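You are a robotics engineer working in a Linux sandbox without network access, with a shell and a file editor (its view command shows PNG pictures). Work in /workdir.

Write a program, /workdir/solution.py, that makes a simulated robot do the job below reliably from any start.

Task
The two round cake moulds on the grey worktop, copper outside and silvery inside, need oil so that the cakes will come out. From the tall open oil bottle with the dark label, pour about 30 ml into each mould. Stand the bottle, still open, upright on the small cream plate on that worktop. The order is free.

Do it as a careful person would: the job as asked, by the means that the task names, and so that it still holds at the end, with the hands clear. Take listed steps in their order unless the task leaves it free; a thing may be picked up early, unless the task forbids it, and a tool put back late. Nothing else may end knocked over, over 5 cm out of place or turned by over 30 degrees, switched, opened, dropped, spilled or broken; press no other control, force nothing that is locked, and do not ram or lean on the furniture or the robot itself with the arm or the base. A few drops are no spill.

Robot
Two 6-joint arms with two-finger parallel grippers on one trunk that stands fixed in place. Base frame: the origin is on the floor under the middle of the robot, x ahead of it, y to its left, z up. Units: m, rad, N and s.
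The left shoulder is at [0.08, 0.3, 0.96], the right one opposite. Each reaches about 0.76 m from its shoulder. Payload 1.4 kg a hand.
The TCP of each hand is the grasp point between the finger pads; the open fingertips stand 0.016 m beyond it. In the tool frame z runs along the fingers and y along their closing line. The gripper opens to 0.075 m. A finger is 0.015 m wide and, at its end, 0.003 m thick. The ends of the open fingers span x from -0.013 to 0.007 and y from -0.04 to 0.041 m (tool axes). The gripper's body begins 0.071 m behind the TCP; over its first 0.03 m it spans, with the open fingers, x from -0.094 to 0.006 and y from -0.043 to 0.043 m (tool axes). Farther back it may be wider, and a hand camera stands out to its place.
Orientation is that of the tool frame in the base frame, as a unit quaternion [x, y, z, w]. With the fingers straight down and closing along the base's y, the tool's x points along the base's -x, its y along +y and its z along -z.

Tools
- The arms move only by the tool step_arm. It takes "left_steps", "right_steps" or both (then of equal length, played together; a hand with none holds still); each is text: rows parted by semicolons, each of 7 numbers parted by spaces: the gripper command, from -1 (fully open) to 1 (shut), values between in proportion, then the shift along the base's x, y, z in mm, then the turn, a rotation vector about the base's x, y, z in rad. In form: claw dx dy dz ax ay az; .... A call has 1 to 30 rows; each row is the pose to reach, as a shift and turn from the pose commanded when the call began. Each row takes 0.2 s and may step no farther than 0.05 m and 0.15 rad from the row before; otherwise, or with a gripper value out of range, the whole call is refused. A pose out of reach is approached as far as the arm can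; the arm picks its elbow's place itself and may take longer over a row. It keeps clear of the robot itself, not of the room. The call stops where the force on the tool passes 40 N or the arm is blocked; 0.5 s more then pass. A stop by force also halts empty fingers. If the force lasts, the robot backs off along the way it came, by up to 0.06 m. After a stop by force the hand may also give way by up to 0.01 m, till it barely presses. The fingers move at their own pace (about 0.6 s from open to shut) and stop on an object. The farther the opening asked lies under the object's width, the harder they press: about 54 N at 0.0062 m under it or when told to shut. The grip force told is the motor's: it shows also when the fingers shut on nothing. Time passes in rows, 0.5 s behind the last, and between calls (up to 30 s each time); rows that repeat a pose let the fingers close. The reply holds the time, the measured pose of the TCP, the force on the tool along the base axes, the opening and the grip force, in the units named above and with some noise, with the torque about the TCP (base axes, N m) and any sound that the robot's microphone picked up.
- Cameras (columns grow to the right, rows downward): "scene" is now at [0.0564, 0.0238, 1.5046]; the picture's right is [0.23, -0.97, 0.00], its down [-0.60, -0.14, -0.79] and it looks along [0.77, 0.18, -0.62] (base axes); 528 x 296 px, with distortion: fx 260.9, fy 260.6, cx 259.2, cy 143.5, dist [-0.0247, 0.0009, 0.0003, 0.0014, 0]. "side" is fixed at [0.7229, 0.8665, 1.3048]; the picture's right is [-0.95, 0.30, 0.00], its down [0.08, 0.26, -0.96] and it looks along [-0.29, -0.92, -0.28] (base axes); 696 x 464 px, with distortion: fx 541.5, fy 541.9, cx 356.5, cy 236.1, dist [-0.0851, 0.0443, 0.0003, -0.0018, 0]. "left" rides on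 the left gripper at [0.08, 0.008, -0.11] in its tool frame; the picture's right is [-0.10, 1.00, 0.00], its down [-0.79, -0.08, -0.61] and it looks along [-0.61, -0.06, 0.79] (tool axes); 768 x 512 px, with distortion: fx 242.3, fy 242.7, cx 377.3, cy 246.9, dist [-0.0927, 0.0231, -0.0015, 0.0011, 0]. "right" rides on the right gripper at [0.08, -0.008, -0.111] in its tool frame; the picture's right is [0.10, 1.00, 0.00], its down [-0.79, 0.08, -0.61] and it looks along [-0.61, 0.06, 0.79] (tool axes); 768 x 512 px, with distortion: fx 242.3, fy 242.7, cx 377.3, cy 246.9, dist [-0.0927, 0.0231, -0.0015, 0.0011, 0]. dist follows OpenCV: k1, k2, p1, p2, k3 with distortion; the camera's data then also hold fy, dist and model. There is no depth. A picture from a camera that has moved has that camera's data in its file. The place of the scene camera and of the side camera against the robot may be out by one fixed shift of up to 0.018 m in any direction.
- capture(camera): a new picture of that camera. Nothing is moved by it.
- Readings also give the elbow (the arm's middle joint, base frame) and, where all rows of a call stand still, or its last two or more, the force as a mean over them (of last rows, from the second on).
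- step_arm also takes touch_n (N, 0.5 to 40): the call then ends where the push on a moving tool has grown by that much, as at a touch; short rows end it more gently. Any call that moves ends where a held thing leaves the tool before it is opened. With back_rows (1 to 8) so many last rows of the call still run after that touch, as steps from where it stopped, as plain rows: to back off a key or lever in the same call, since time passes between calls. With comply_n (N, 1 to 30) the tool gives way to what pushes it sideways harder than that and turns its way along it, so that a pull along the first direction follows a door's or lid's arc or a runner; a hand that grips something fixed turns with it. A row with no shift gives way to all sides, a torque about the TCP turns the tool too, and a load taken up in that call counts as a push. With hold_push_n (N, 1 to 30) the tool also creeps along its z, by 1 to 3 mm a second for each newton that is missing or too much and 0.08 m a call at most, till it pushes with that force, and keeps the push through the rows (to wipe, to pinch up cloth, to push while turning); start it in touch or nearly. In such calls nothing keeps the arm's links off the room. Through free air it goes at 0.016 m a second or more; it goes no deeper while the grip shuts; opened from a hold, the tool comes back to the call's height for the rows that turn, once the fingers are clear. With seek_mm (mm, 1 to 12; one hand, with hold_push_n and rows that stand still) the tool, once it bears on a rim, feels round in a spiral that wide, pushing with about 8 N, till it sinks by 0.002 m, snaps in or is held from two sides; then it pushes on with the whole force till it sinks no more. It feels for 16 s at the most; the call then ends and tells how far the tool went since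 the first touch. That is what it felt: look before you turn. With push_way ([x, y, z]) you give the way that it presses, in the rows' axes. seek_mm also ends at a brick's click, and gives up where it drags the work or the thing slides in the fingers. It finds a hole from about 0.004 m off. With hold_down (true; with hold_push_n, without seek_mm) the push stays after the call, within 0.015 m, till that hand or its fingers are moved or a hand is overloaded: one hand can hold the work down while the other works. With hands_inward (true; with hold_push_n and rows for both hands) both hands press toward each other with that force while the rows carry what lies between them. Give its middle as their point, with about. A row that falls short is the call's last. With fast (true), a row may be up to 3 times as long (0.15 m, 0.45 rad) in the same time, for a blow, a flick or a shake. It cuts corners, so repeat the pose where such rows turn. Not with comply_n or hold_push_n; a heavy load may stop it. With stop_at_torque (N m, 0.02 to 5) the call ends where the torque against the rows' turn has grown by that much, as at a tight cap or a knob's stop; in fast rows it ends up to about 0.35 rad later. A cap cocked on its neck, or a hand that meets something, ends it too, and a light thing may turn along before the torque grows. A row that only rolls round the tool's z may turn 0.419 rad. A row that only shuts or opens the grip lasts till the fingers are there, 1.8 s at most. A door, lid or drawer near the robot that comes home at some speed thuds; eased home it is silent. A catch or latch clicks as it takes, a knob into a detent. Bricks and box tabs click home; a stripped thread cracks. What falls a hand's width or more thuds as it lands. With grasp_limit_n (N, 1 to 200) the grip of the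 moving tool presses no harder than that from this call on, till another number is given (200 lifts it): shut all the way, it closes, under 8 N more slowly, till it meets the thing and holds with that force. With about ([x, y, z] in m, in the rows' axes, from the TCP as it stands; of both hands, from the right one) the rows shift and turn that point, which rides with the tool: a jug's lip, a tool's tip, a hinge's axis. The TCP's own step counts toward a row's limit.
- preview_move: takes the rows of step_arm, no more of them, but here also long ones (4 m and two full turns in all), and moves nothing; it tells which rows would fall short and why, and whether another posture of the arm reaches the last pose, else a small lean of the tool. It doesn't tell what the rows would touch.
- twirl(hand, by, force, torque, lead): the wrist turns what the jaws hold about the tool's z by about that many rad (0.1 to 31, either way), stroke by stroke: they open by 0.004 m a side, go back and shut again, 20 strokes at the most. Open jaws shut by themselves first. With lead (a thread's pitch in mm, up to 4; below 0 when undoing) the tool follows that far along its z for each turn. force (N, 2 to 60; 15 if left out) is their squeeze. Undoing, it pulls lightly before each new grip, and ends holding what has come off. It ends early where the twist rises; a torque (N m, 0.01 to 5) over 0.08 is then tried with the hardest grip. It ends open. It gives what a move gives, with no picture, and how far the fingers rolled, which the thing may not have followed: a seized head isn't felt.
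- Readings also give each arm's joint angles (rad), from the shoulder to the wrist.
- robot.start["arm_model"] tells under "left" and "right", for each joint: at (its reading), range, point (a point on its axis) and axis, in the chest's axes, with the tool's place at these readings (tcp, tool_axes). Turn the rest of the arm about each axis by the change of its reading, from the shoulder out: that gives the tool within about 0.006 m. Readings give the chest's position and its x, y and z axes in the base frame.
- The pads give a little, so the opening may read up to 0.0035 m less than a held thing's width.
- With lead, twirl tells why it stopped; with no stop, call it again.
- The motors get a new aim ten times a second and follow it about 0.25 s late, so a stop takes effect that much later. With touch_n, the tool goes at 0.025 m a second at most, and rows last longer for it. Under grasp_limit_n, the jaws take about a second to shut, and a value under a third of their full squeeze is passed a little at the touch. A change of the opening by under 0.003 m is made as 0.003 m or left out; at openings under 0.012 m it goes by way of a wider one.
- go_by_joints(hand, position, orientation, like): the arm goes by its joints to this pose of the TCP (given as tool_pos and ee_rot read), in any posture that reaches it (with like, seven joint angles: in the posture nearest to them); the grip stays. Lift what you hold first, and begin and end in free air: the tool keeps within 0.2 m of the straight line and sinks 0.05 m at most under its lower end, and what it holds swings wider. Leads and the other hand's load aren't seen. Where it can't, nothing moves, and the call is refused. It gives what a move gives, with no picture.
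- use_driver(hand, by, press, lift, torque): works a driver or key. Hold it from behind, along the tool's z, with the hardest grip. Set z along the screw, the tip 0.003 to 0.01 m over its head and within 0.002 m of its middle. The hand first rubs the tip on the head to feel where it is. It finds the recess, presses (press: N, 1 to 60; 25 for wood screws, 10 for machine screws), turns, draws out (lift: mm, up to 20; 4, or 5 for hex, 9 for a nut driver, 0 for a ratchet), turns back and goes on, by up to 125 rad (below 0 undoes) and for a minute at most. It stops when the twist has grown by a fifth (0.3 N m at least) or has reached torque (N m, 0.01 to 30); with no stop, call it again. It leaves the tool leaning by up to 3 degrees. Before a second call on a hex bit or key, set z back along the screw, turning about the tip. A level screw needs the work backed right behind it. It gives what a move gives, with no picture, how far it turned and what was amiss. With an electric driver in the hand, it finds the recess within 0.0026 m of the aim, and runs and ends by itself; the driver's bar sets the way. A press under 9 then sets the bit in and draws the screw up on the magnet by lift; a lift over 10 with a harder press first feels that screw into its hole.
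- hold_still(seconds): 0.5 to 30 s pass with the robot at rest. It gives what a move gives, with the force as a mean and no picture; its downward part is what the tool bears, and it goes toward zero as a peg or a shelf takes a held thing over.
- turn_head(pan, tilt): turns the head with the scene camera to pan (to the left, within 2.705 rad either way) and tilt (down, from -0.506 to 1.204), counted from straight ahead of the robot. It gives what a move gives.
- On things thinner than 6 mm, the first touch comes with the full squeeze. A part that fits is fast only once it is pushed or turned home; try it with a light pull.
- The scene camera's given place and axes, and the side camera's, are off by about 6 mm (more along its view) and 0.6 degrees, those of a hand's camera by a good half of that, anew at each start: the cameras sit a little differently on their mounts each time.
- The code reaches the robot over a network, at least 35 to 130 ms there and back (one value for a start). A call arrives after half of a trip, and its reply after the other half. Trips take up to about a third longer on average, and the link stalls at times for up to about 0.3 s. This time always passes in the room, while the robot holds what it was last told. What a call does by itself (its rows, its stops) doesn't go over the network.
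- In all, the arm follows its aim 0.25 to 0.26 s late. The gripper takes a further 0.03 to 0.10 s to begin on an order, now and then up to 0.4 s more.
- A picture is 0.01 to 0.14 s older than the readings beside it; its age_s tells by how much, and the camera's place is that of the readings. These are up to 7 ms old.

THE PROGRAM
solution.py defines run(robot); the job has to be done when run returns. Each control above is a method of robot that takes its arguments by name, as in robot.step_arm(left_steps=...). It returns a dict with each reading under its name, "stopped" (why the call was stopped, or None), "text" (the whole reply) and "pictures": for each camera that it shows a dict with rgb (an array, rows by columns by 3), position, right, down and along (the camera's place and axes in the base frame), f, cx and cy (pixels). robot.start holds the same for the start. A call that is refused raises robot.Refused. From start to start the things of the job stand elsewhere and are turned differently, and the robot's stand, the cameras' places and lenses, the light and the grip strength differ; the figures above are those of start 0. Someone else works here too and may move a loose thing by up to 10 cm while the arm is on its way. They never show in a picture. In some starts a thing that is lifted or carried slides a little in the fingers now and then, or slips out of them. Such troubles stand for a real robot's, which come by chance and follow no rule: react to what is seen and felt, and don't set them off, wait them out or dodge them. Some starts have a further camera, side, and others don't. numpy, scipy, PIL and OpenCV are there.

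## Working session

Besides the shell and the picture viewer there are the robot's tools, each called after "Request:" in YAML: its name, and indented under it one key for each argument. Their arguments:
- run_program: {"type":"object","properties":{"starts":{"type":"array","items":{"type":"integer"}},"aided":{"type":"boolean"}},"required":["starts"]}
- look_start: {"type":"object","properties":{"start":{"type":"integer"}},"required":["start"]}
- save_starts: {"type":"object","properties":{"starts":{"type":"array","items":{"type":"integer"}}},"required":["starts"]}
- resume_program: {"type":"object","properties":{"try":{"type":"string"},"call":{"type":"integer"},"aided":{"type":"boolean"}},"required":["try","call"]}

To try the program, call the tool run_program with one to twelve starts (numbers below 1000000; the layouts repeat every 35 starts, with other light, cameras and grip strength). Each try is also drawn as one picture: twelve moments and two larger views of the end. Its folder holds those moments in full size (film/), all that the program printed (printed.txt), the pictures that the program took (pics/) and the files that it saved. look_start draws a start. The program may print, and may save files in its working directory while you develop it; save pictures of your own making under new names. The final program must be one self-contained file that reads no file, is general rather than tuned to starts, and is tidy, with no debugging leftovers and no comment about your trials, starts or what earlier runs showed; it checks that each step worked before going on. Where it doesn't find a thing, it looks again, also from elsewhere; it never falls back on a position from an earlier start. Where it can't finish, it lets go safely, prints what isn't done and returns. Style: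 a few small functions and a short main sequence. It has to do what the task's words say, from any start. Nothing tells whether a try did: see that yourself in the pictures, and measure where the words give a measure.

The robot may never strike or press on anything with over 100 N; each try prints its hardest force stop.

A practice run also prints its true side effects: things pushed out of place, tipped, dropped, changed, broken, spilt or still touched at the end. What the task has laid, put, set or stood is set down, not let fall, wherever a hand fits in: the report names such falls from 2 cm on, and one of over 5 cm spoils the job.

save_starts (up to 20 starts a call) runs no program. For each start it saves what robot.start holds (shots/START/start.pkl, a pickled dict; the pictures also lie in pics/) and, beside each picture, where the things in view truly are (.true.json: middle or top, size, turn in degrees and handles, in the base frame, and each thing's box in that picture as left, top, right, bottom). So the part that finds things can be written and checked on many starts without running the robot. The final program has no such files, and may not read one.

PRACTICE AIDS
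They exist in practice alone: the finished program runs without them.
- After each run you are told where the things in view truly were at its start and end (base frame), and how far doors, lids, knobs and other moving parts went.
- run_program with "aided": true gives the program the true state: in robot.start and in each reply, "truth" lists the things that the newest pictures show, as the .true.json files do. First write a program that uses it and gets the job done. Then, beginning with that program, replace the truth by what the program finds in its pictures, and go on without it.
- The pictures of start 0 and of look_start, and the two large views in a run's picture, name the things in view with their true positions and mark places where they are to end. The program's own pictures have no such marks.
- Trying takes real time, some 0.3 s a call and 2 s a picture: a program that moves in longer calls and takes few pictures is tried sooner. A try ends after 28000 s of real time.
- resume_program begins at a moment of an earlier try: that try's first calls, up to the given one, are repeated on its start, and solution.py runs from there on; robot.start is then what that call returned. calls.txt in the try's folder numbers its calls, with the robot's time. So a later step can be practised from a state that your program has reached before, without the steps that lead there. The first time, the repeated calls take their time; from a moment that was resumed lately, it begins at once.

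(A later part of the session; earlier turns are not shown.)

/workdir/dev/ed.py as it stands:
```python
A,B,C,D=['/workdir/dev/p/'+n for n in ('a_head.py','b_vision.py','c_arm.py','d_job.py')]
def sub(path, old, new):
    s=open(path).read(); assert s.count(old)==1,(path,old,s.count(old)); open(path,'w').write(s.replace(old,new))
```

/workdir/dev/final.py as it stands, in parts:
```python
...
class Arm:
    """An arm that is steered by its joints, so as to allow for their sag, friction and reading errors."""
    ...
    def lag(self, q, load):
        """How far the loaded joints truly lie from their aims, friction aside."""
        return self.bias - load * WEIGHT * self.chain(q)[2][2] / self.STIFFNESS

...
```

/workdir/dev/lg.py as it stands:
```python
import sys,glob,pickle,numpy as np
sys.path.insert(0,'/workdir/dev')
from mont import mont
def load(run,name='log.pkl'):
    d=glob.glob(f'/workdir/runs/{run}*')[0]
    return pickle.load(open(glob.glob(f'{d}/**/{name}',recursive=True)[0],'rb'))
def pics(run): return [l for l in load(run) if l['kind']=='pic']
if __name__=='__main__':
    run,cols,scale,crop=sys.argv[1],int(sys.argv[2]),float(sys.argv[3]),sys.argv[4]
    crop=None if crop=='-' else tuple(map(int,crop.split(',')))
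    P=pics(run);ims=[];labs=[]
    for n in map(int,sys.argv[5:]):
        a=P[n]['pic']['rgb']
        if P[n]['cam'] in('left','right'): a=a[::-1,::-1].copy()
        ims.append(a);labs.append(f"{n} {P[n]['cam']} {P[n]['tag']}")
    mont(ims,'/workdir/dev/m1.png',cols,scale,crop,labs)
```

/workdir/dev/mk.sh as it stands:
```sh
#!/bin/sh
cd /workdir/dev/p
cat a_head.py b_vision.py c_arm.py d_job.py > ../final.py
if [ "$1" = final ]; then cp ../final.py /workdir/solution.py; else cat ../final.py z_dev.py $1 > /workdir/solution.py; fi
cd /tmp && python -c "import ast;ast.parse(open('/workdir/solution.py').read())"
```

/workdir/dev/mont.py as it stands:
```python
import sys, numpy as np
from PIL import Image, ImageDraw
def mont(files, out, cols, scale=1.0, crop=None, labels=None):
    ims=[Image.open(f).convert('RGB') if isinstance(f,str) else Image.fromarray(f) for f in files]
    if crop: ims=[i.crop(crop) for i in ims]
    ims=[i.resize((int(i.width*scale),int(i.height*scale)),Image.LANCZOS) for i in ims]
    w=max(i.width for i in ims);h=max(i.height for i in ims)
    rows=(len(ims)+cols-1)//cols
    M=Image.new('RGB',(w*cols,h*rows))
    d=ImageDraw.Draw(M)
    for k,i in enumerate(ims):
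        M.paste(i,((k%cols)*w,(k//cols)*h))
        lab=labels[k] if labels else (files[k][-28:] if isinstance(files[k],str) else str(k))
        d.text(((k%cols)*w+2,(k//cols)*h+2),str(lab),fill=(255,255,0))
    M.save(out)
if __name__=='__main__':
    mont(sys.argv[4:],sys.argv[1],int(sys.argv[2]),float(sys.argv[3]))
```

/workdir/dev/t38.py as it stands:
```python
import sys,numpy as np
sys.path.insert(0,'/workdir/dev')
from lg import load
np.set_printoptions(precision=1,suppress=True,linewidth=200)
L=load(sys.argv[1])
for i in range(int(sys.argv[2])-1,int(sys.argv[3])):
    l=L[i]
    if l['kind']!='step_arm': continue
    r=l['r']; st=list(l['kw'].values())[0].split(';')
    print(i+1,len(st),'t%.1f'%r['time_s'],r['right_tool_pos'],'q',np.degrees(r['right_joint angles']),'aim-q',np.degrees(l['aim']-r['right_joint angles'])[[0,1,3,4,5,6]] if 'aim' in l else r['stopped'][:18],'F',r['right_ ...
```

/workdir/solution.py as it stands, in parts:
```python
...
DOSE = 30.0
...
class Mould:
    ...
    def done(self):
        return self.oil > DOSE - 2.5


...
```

```bash
cd /workdir && sed -n 18,46p runs/037_start4041/trace.txt | cut -c1-170; python dev/t38.py 037_start4041 37 45 | cut -c1-260;  python dev/t38.py 037_start4041 58 62 | cut -c1-260; python dev/lg.py 037_start4041 3 0.55 - 5 8 9 11 12 13
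```

```text
  22.7 c12 move r 0 0.495 -0.213 1.031 err [ 1.  -2.2 -0.4] [ 0.1 -0.2  0. ] dq [-0.5  0.2  0.2 -0.6 -0.6  0. ] lag  6  1.3 op 75.1
  22.7 c13 look pic 5 bias [ 1.8 -0.8 -2.8] 
  22.7    standing e [nan nan] z 0.8920 phi 0 sc 1.06
  32.2 c14 move r 0 0.568 -0.211 1.024 err [-1.   1.2  0. ] [-0.3  0.2  0. ] dq [ 0.3 -0.2 -0.   0.4  0.3 -0.2] lag  7  1.0 op 75.1
  32.2 c15 look pic 6 bias [ 2.1 -0.5 -2.8] 
  32.2    standing e [nan nan] z 0.8912 phi 0 sc 1.13
  41.5 c16 move r 0 0.638 -0.203 1.016 err [ 1.7 -1.7  2.7] [-0.1 -0.5 -0.1] dq [-0.2  0.1 -0.3 -0.2 -0.1 -0.2] lag 10  1.5 op 75.1
  41.5 c17 look pic 7 bias [ 2.2 -0.7 -2.7] 
  41.5    standing e [nan nan] z 0.8904 phi 0 sc 0.70
  50.2 c18 move r 0 0.646 -0.203 1.014 err [-1.1  1.1  1.3] [ 0.4  0.1 -0. ] dq [ 0.1 -0.3  0.1  0.3  0.1  0.5] lag 10  1.4 op 75.1
  52.5 c19 move r 0 0.699 -0.197 1.012 err [0.1 1.3 2.4] [ 0.1 -0.   0.1] dq [ 0.1 -0.1 -0.3  0.4 -0.1  0.1] lag 13  1.4 op 75.1
  58.0 c21 move r 1 0.699 -0.196 1.070 err [-0.1  0.2 40.6] [ 1.  -6.   0.1] dq [ 0.  -2.  -0.4 -3.8 -0.1 -0.1] lag  6  1.7 op 58.8
  58.0 TROUBLE the hand has come up without the bottle's weight
  58.0 == lower
  59.8 c22 move r 1 0.699 -0.197 1.095 err [ 2.4  0.6 16.3] [ 0.5 -3.3  0.2] dq [-0.  -0.4 -0.  -2.9 -0.2 -0.1] lag 29  4.5 op 58.8
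  62.3 c23 move r 0 0.701 -0.197 1.112 err [ 0.7 -1.  -1.7] [0.1 0.1 0. ] dq [-0.2  0.2  0.  -0.1 -0.2  0.1] lag 11  1.3 op 58.8
  62.3 c24 look pic 8 bias [ 2.2 -0.5 -2.7] 
  62.3 == let_go
  69.0 c26 move r 0 0.553 -0.212 1.126 err [-1.1  0.1 -2.8] [-0.3  0.1  0.1] dq [ 0.1 -0.1  0.6 -0.4  0.  -0.2] lag  8  1.2 op 74.8
  69.0 == recover
  69.0 == let_go
  74.5 c28 move r 0 0.402 -0.226 1.138 err [-0.2  0.9 -5.9] [-0.4  0.5 -0.3] dq [ 0.5  0.1  0.8 -0.4  0.8 -0.1] lag  4  0.9 op 74.8
  74.5 == pick_up
  77.1 c29 move r 0 0.487 -0.219 1.031 err [-1.3 -1.9 -4.4] [-0.2  0.5  0. ] dq [-0.3  0.   0.6 -0.1 -0.3 -0.2] lag  5  0.8 op 74.8
  77.1 c30 look pic 9 bias [ 2.  -0.6 -2.7] 
  77.1    standing e [nan nan] z 0.8924 phi 0 sc 1.08
  86.0 c31 move r 0 0.550 -0.214 1.025 err [-0.2 -0.3  2.7] [-0.1 -0.1 -0.2] dq [ 0.1 -0.3 -0.2  0.5  0.3 -0.1] lag 10  1.1 op 74.8
  86.0 c32 look pic 10 bias [ 2.  -0.7 -2.7] 
  86.0    standing e [nan nan] z 0.8937 phi 0 sc 1.04
37 4 t104.8 [0.6278, -0.2055, 1.0244] q [ 10.8  21.5   0.  110.  -36.9  95.6   3.3] aim-q [-0.3  0.7  0.3  0.1 -0.4  0.1] F [4.1, 1.9, 0.1] last [-0.   0.7  3.3  0.1 -0.5  0.3]
38 8 t107.1 [0.6817, -0.2013, 1.023] q [ 10.1  32.3   0.   94.2 -32.   95.1   3.2] aim-q [-0.1  0.6  0.2  0.5 -0.2  0.2] F [-2.8, 0.1, 2.0] last [53.5  5.1 -3.5 -0.   0.2 -0.1]Traceback (most recent call last):
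  File "/workdir/dev/t38.py", line 10, in <module>
    print(i+1,len(st),'t%.1f'%r['time_s'],r['right_tool_pos'],'q',np.degrees(r['right_joint angles']),'aim-q',np.degrees(l['aim']-r['right_joint angles'])[[0,1,3,4,5,6]] if 'aim' in l else r['stopped'][:18],'F',r['right_wrist_force'],'last',np.array(st[-1].split(),float)[1:]*[1,1,1,57.3,57.3,57.3])
                                                                                                                                                                                             ~~~~~~~~~~~~^^^^^
TypeError: 'NoneType' object is not subscriptable
Traceback (most recent call last):
  File "/workdir/dev/t38.py", line 10, in <module>
    print(i+1,len(st),'t%.1f'%r['time_s'],r['right_tool_pos'],'q',np.degrees(r['right_joint angles']),'aim-q',np.degrees(l['aim']-r['right_joint angles'])[[0,1,3,4,5,6]] if 'aim' in l else r['stopped'][:18],'F',r['right_wrist_force'],'last',np.array(st[-1].split(),float)[1:]*[1,1,1,57.3,57.3,57.3])
                                                                                                                                                                                             ~~~~~~~~~~~~^^^^^
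TypeError: 'NoneType' object is not subscriptable
```

View /workdir/dev/m1.png

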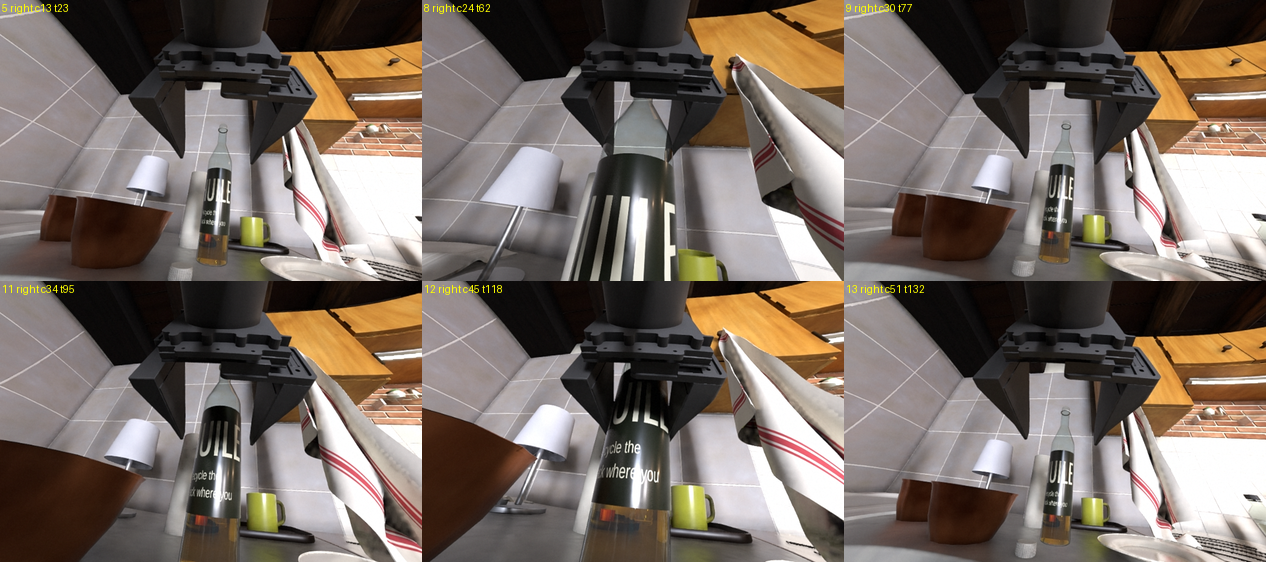

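```bash
cd /workdir && cat > dev/t41.py <<'E'
import sys,numpy as np
sys.path.insert(0,'/workdir/dev')
from lg import load
np.set_printoptions(precision=1,suppress=True,linewidth=200)
L=load(sys.argv[1])
for i in range(int(sys.argv[2])-1,int(sys.argv[3])):
    l=L[i]
    if l['kind'] not in('step_arm','go_by_joints'): continue
    r=l['r']; st=list(l['kw'].values())[0].split(';')
    print(i+1,l['kind'][:4],len(st),'t%.1f'%r['time_s'],r['right_tool_pos'],'q',np.degrees(r['right_joint angles']),'aim-q',np.degrees(l['aim']-r['right_joint angles'])[[0,1,3,4,5,6]] if 'aim' in l else (r['stopped'] or '')[:18],'F',r['right_wrist_force'],'g',r['right_grasp_force'],'last',np.array(st[-1].split(),float)[1:]*[1,1,1,57.3,57.3,57.3] if l['kind']=='step_arm' else '')
E
python dev/t41.py 037_start4041 38 45;  python dev/t41.py 037_start4041 57 62; sed -n 76,86p runs/037_start4041/trace.txt | cut -c1-160
```

```text
38 step 8 t107.1 [0.6817, -0.2013, 1.023] q [ 10.1  32.3   0.   94.2 -32.   95.1   3.2] aim-q [-0.1  0.6  0.2  0.5 -0.2  0.2] F [-2.8, 0.1, 2.0] g 0.1 last [53.5  5.1 -3.5 -0.   0.2 -0.1]
39 step 6 t109.1 [0.6814, -0.2012, 1.0221] q [ 10.1  32.3   0.   94.2 -31.7  95.    3.4] aim-q  F [-0.2, 0.4, 2.1] g 50.4 last [0. 0. 0. 0. 0. 0.]
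40 step 14 t113.1 [0.6699, -0.2056, 1.0257] q [  9.9  29.7   0.   88.5 -14.   95.    3.4] aim-q stopped in row 14  F [0.1, 0.4, -1.9] g 50.3 last [  3.4   0.8 109.6   1.7  -8.7   0.2]
41 go_b 1 t114.0 [0.6771, -0.2029, 1.0254] q [ 10.4  30.9   0.   92.2 -24.9  96.5   3.4] aim-q  F [1.3, -0.7, -0.5] g 50.6 last 
42 go_b 1 t114.9 [0.6827, -0.2004, 1.0245] q [ 10.6  32.7   0.   94.9 -34.8  96.5   3.4] aim-q  F [-3.5, -1.6, 0.3] g 50.0 last 
43 go_b 1 t115.7 [0.6834, -0.2021, 1.0247] q [ 10.2  32.8   0.   94.9 -35.   95.7   3.2] aim-q [-0.1 -0.7 -0.5 -4.4 -0.7  0.2] F [-0.4, -0.2, -1.9] g 49.5 last 
44 step 9 t118.2 [0.6842, -0.2016, 1.0224] q [ 10.   32.8   0.   93.1 -30.8  95.    3.4] aim-q [-0.2  0.3  0.3  0.4 -0.2  0. ] F [2.8, 0.7, 2.3] g 50.2 last [ -3.6  -2.7 -40.5  -1.6   8.9  -0.1]
57 step 8 t159.4 [0.6843, -0.2009, 1.0186] q [ 10.1  33.1   0.   93.3 -31.3  95.1   3.2] aim-q [-0.2  0.3  0.6  0.4 -0.3  0.1] F [1.3, 1.0, 1.5] g 0.0 last [52.5  5.2 -1.4  0.1 -0.2 -0.1]
58 step 6 t161.4 [0.6837, -0.2019, 1.0164] q [ 10.1  33.2   0.   93.6 -31.3  95.1   3.4] aim-q  F [-1.5, 0.6, 1.0] g 49.6 last [0. 0. 0. 0. 0. 0.]
59 step 14 t164.9 [0.6795, -0.202, 1.0615] q [ 10.1  29.1   0.   87.4 -19.4  95.1   3.4] aim-q [-0.2 -1.  -1.8 -6.5 -0.3  0.1] F [-3.1, 0.2, -4.4] g 50.3 last [  3.9   1.1 106.3   1.6  -8.5  -0. ]
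61 go_b 1 t166.2 [0.6772, -0.2033, 1.0515] q [ 10.   29.2   0.   87.9 -18.2  95.1   3.4] aim-q  F [-2.8, 0.0, -4.8] g 49.9 last 
62 go_b 1 t167.1 [0.6767, -0.2024, 1.0538] q [ 10.1  29.1   0.   87.4 -17.5  95.1   3.4] aim-q  F [3.3, 0.1, -7.0] g 49.8 last 
 164.9 c59 move r 1 0.681 -0.202 1.062 err [-4.2 -0.7 -8.4] [-0.3  1.5 -0. ] dq [ 0.  -0.4  1.1  0.9  0.   0. ] lag 54  9.3 op 59.5
 164.9 c60 look pic 16 bias [ 2.7 -0.7 -2.7] 
 164.9    label -0.0626 0.51/0.11
 164.9    hold grip 115.6 z -4.1 y 0.3 pitch 8.9 roll 0.3
 173.8 c70 move r 1 0.681 -0.202 1.130 err [ -1.5   0.5 -11.4] [-0.2  1.9  0.2] dq [-0.   0.2  0.5  1.1 -0.2  0.1] lag 57  9.7 op 59.5
 173.8 c71 look pic 17 bias [ 2.7 -0.6 -2.6] 
 173.8    label -0.0643 0.52/0.06
 173.8    hold grip 117.3 z -3.3 y -0.3 pitch 8.4 roll 0.2
 176.1 c72 move r 1 0.592 -0.211 1.130 err [ -1.   -1.1 -17. ] [-0.4  2.6  0.2] dq [-0.2  0.6  0.8  1.2 -0.4  0. ] lag 57 10.1 op 59.5
 179.6 c73 move r 1 0.580 -0.258 1.130 err [-1.3 -0.8 -1.3] [ 0.1  0.1 -0.6] dq [ 0.1 -0.   0.1  0.1  0.7  0.2] lag 42  7.7 op 59.5
 179.6 c74 look pic 18 bias [ 2.7 -0.6 -2.6] [ 0.1 -0.1 -0.1]
```

```bash
cd /workdir && cat > dev/t42.py <<'E'
import sys,glob,os,pickle,numpy as np
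sys.path.insert(0,'/workdir/dev')
from lg import load
np.set_printoptions(precision=3,suppress=True,linewidth=200)
src=''.join(open(f'/workdir/dev/p/{n}.py').read() for n in('a_head','b_vision','c_arm'))
exec(src)
st=pickle.load(open(glob.glob('/workdir/shots/*/start.pkl')[0],'rb'))
class Rb: start=st
arm=Arm(Rb,'right')
for d in sorted(glob.glob('/workdir/runs/03[67]*')):
    L=load(os.path.basename(d)); rows=[]; nb=0;nc=0
    for i,l in enumerate(L):
        if l['kind']=='go_by_joints': nc+=1
        if l['kind']=='step_arm' and 'right_steps' in l['kw']:
            if l['r']['stopped']: nb+=1
            elif 'aim' in l and l['load']:
                arm.bias=l['bias']; q=np.array(l['r']['right_joint angles'])
                true=np.abs(l['aim']-q-l['bias']); pred=np.abs(arm.lag(l['aim'],1))
                rows.append((true.max(),pred.max(),true.argmax(),i+1))
    rows=np.array(rows); k=rows[:,0].argmax()
    print(os.path.basename(d),'blocked',nb,'creeps',nc,'max true',rows[k],'max pred %.3f'%rows[:,1].max(), 'n>0.15',(rows[:,1]>0.15).sum(), len(rows))
E
python dev/t42.py
```

```text
036_start3010 blocked 0 creeps 0 max true [ 0.125  0.12   4.    26.   ] max pred 0.120 n>0.15 0 60
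036_start3011 blocked 0 creeps 13 max true [ 0.179  0.179  4.    23.   ] max pred 0.179 n>0.15 14 61
036_start3015 blocked 0 creeps 0 max true [ 0.176  0.173  4.    24.   ] max pred 0.173 n>0.15 21 84
036_start3017 blocked 0 creeps 0 max true [ 0.161  0.141  4.    24.   ] max pred 0.141 n>0.15 0 77
036_start3020 blocked 0 creeps 0 max true [ 0.121  0.115  4.    24.   ] max pred 0.116 n>0.15 0 55
036_start3021 blocked 0 creeps 0 max true [  0.136   0.04    3.    100.   ] max pred 0.090 n>0.15 0 60
036_start3023 blocked 0 creeps 0 max true [ 0.097  0.097  4.    26.   ] max pred 0.098 n>0.15 0 46
036_start3024 blocked 0 creeps 0 max true [ 0.12   0.112  4.    42.   ] max pred 0.121 n>0.15 0 97
036_start3028 blocked 0 creeps 0 max true [ 0.073  0.074  4.    23.   ] max pred 0.074 n>0.15 0 56
036_start3033 blocked 0 creeps 145 max true [  0.176   0.18    4.    141.   ] max pred 0.180 n>0.15 38 65
036_start3034 blocked 0 creeps 0 max true [ 0.114  0.11   4.    25.   ] max pred 0.110 n>0.15 0 51
036_start3042 blocked 0 creeps 0 max true [ 0.155  0.141  4.    23.   ] max pred 0.144 n>0.15 0 58
037_start4027 blocked 0 creeps 0 max true [ 0.141  0.138  4.    25.   ] max pred 0.138 n>0.15 0 56
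037_start4028 blocked 0 creeps 0 max true [ 0.092  0.084  4.    21.   ] max pred 0.095 n>0.15 0 49
037_start4029 blocked 0 creeps 0 max true [  0.098   0.103   6.    122.   ] max pred 0.103 n>0.15 0 62
037_start4031 blocked 0 creeps 0 max true [ 0.145  0.148  4.    23.   ] max pred 0.148 n>0.15 0 51
037_start4033 blocked 0 creeps 0 max true [ 0.172  0.158  4.    26.   ] max pred 0.163 n>0.15 7 59
037_start4034 blocked 0 creeps 83 max true [  0.185   0.178   4.    109.   ] max pred 0.178 n>0.15 30 45
037_start4037 blocked 0 creeps 0 max true [ 0.178  0.174  4.    28.   ] max pred 0.175 n>0.15 7 54
037_start4040 blocked 0 creeps 0 max true [ 0.138  0.134  4.    23.   ] max pred 0.134 n>0.15 0 63
037_start4041 blocked 1 creeps 13 max true [  0.166   0.156   4.    175.   ] max pred 0.159 n>0.15 16 75
037_start4042 blocked 0 creeps 0 max true [ 0.094  0.083  4.    25.   ] max pred 0.087 n>0.15 0 56
037_start4044 blocked 0 creeps 0 max true [ 0.121  0.113  4.    25.   ] max pred 0.114 n>0.15 0 51
037_start4045 blocked 0 creeps 0 max true [ 0.124  0.123  4.    25.   ] max pred 0.125 n>0.15 0 57
```

```bash
cd /workdir && python - <<'E'
exec(open('/workdir/dev/ed.py').read())
sub(D,"self.oil > DOSE - 2.5","self.oil > DOSE - 2")
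E
sh dev/mk.sh final; cp -r dev/p dev/p_038; wc -l solution.py; grep -n "open(\|pickle\|truth\|print(" solution.py; python -m pyflakes solution.py 2>&1 | head; awk 'length>118' solution.py | wc -l; tail -25 solution.py; grep -n "#" solution.py
```

```text
894 solution.py
882:        print(f"Trouble: {trouble}.")
892:        print("Not done: " + "; ".join(job.undone()) + ".")
894:        print("Done. The moulds got " + " and ".join(f"{mould.oil:.1f}" for mould in job.moulds) + " ml.")
python3.13: No module named pyflakes
0
        if not self.moulds:
            parts.append("no oil is poured")
        if not self.on_plate:
            parts.append("the bottle isn't on the plate")
        return parts


def succeeds(robot, *steps):
    try:
        for step in steps:
            step()
    except (Trouble, robot.Refused) as trouble:
        print(f"Trouble: {trouble}.")
        return False
    return True


def run(robot):
    job = Job(robot)
    if not any(succeeds(robot, job.recover, job.work) for _ in range(ATTEMPTS)):
        any(succeeds(robot, free_hand, job.park) for free_hand in (job.recover, job.put_back, job.put_back))
    if job.undone():
        print("Not done: " + "; ".join(job.undone()) + ".")
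    else:
        print("Done. The moulds got " + " and ".join(f"{mould.oil:.1f}" for mould in job.moulds) + " ml.")
20:# The bottle: outline as (height, radius), the label's edges and half of the angle that it covers.
26:# The grip: high and steep enough to keep the hand's camera off the worktop.
63:# ---------------------------------------------------------------- pictures
155:# ---------------------------------------------------------------- things on the worktop
237:# ---------------------------------------------------------------- the bottle from close by
350:# ---------------------------------------------------------------- the arm
365:        self.load = 0                 # the share of the bottle's weight that the hand bears
366:        self.bias = np.zeros(7)       # true joint angles less their readings
367:        self.trim = np.zeros((2, 7))  # learnt addition to the aims: without load, and for the load
368:        self.mount = None             # true place of the hand's camera less the given one
370:        self.adrift = False           # whether the aim is only roughly known, as after a stop
371:        self.max_lag = 0.18           # a joint that ends rows much farther from its aim counts as blocked
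520:    # For each kind: its score, and the least that counts on the whole worktop and near a former place.
548:# ---------------------------------------------------------------- the job
567:        self.bottle = None            # where the bottle stands or last stood; None if it is lost
568:        self.sighted = None           # where the head has seen it
569:        self.facing = 0.0             # which way its label faces
570:        self.foot = self.axis = None  # the held bottle, in the tool frame
571:        self.left = 135.0             # the oil in it, as last seen
572:        self.unmeasured = None        # the last dash, until it is booked: mould, tilt and the oil before
573:        self.late = 0.0               # how much more tilt than expected the oil needs
575:    # Finding things
615:    # Holding the bottle
710:    # Pouring
786:    # Putting the bottle down
839:    # The whole
```

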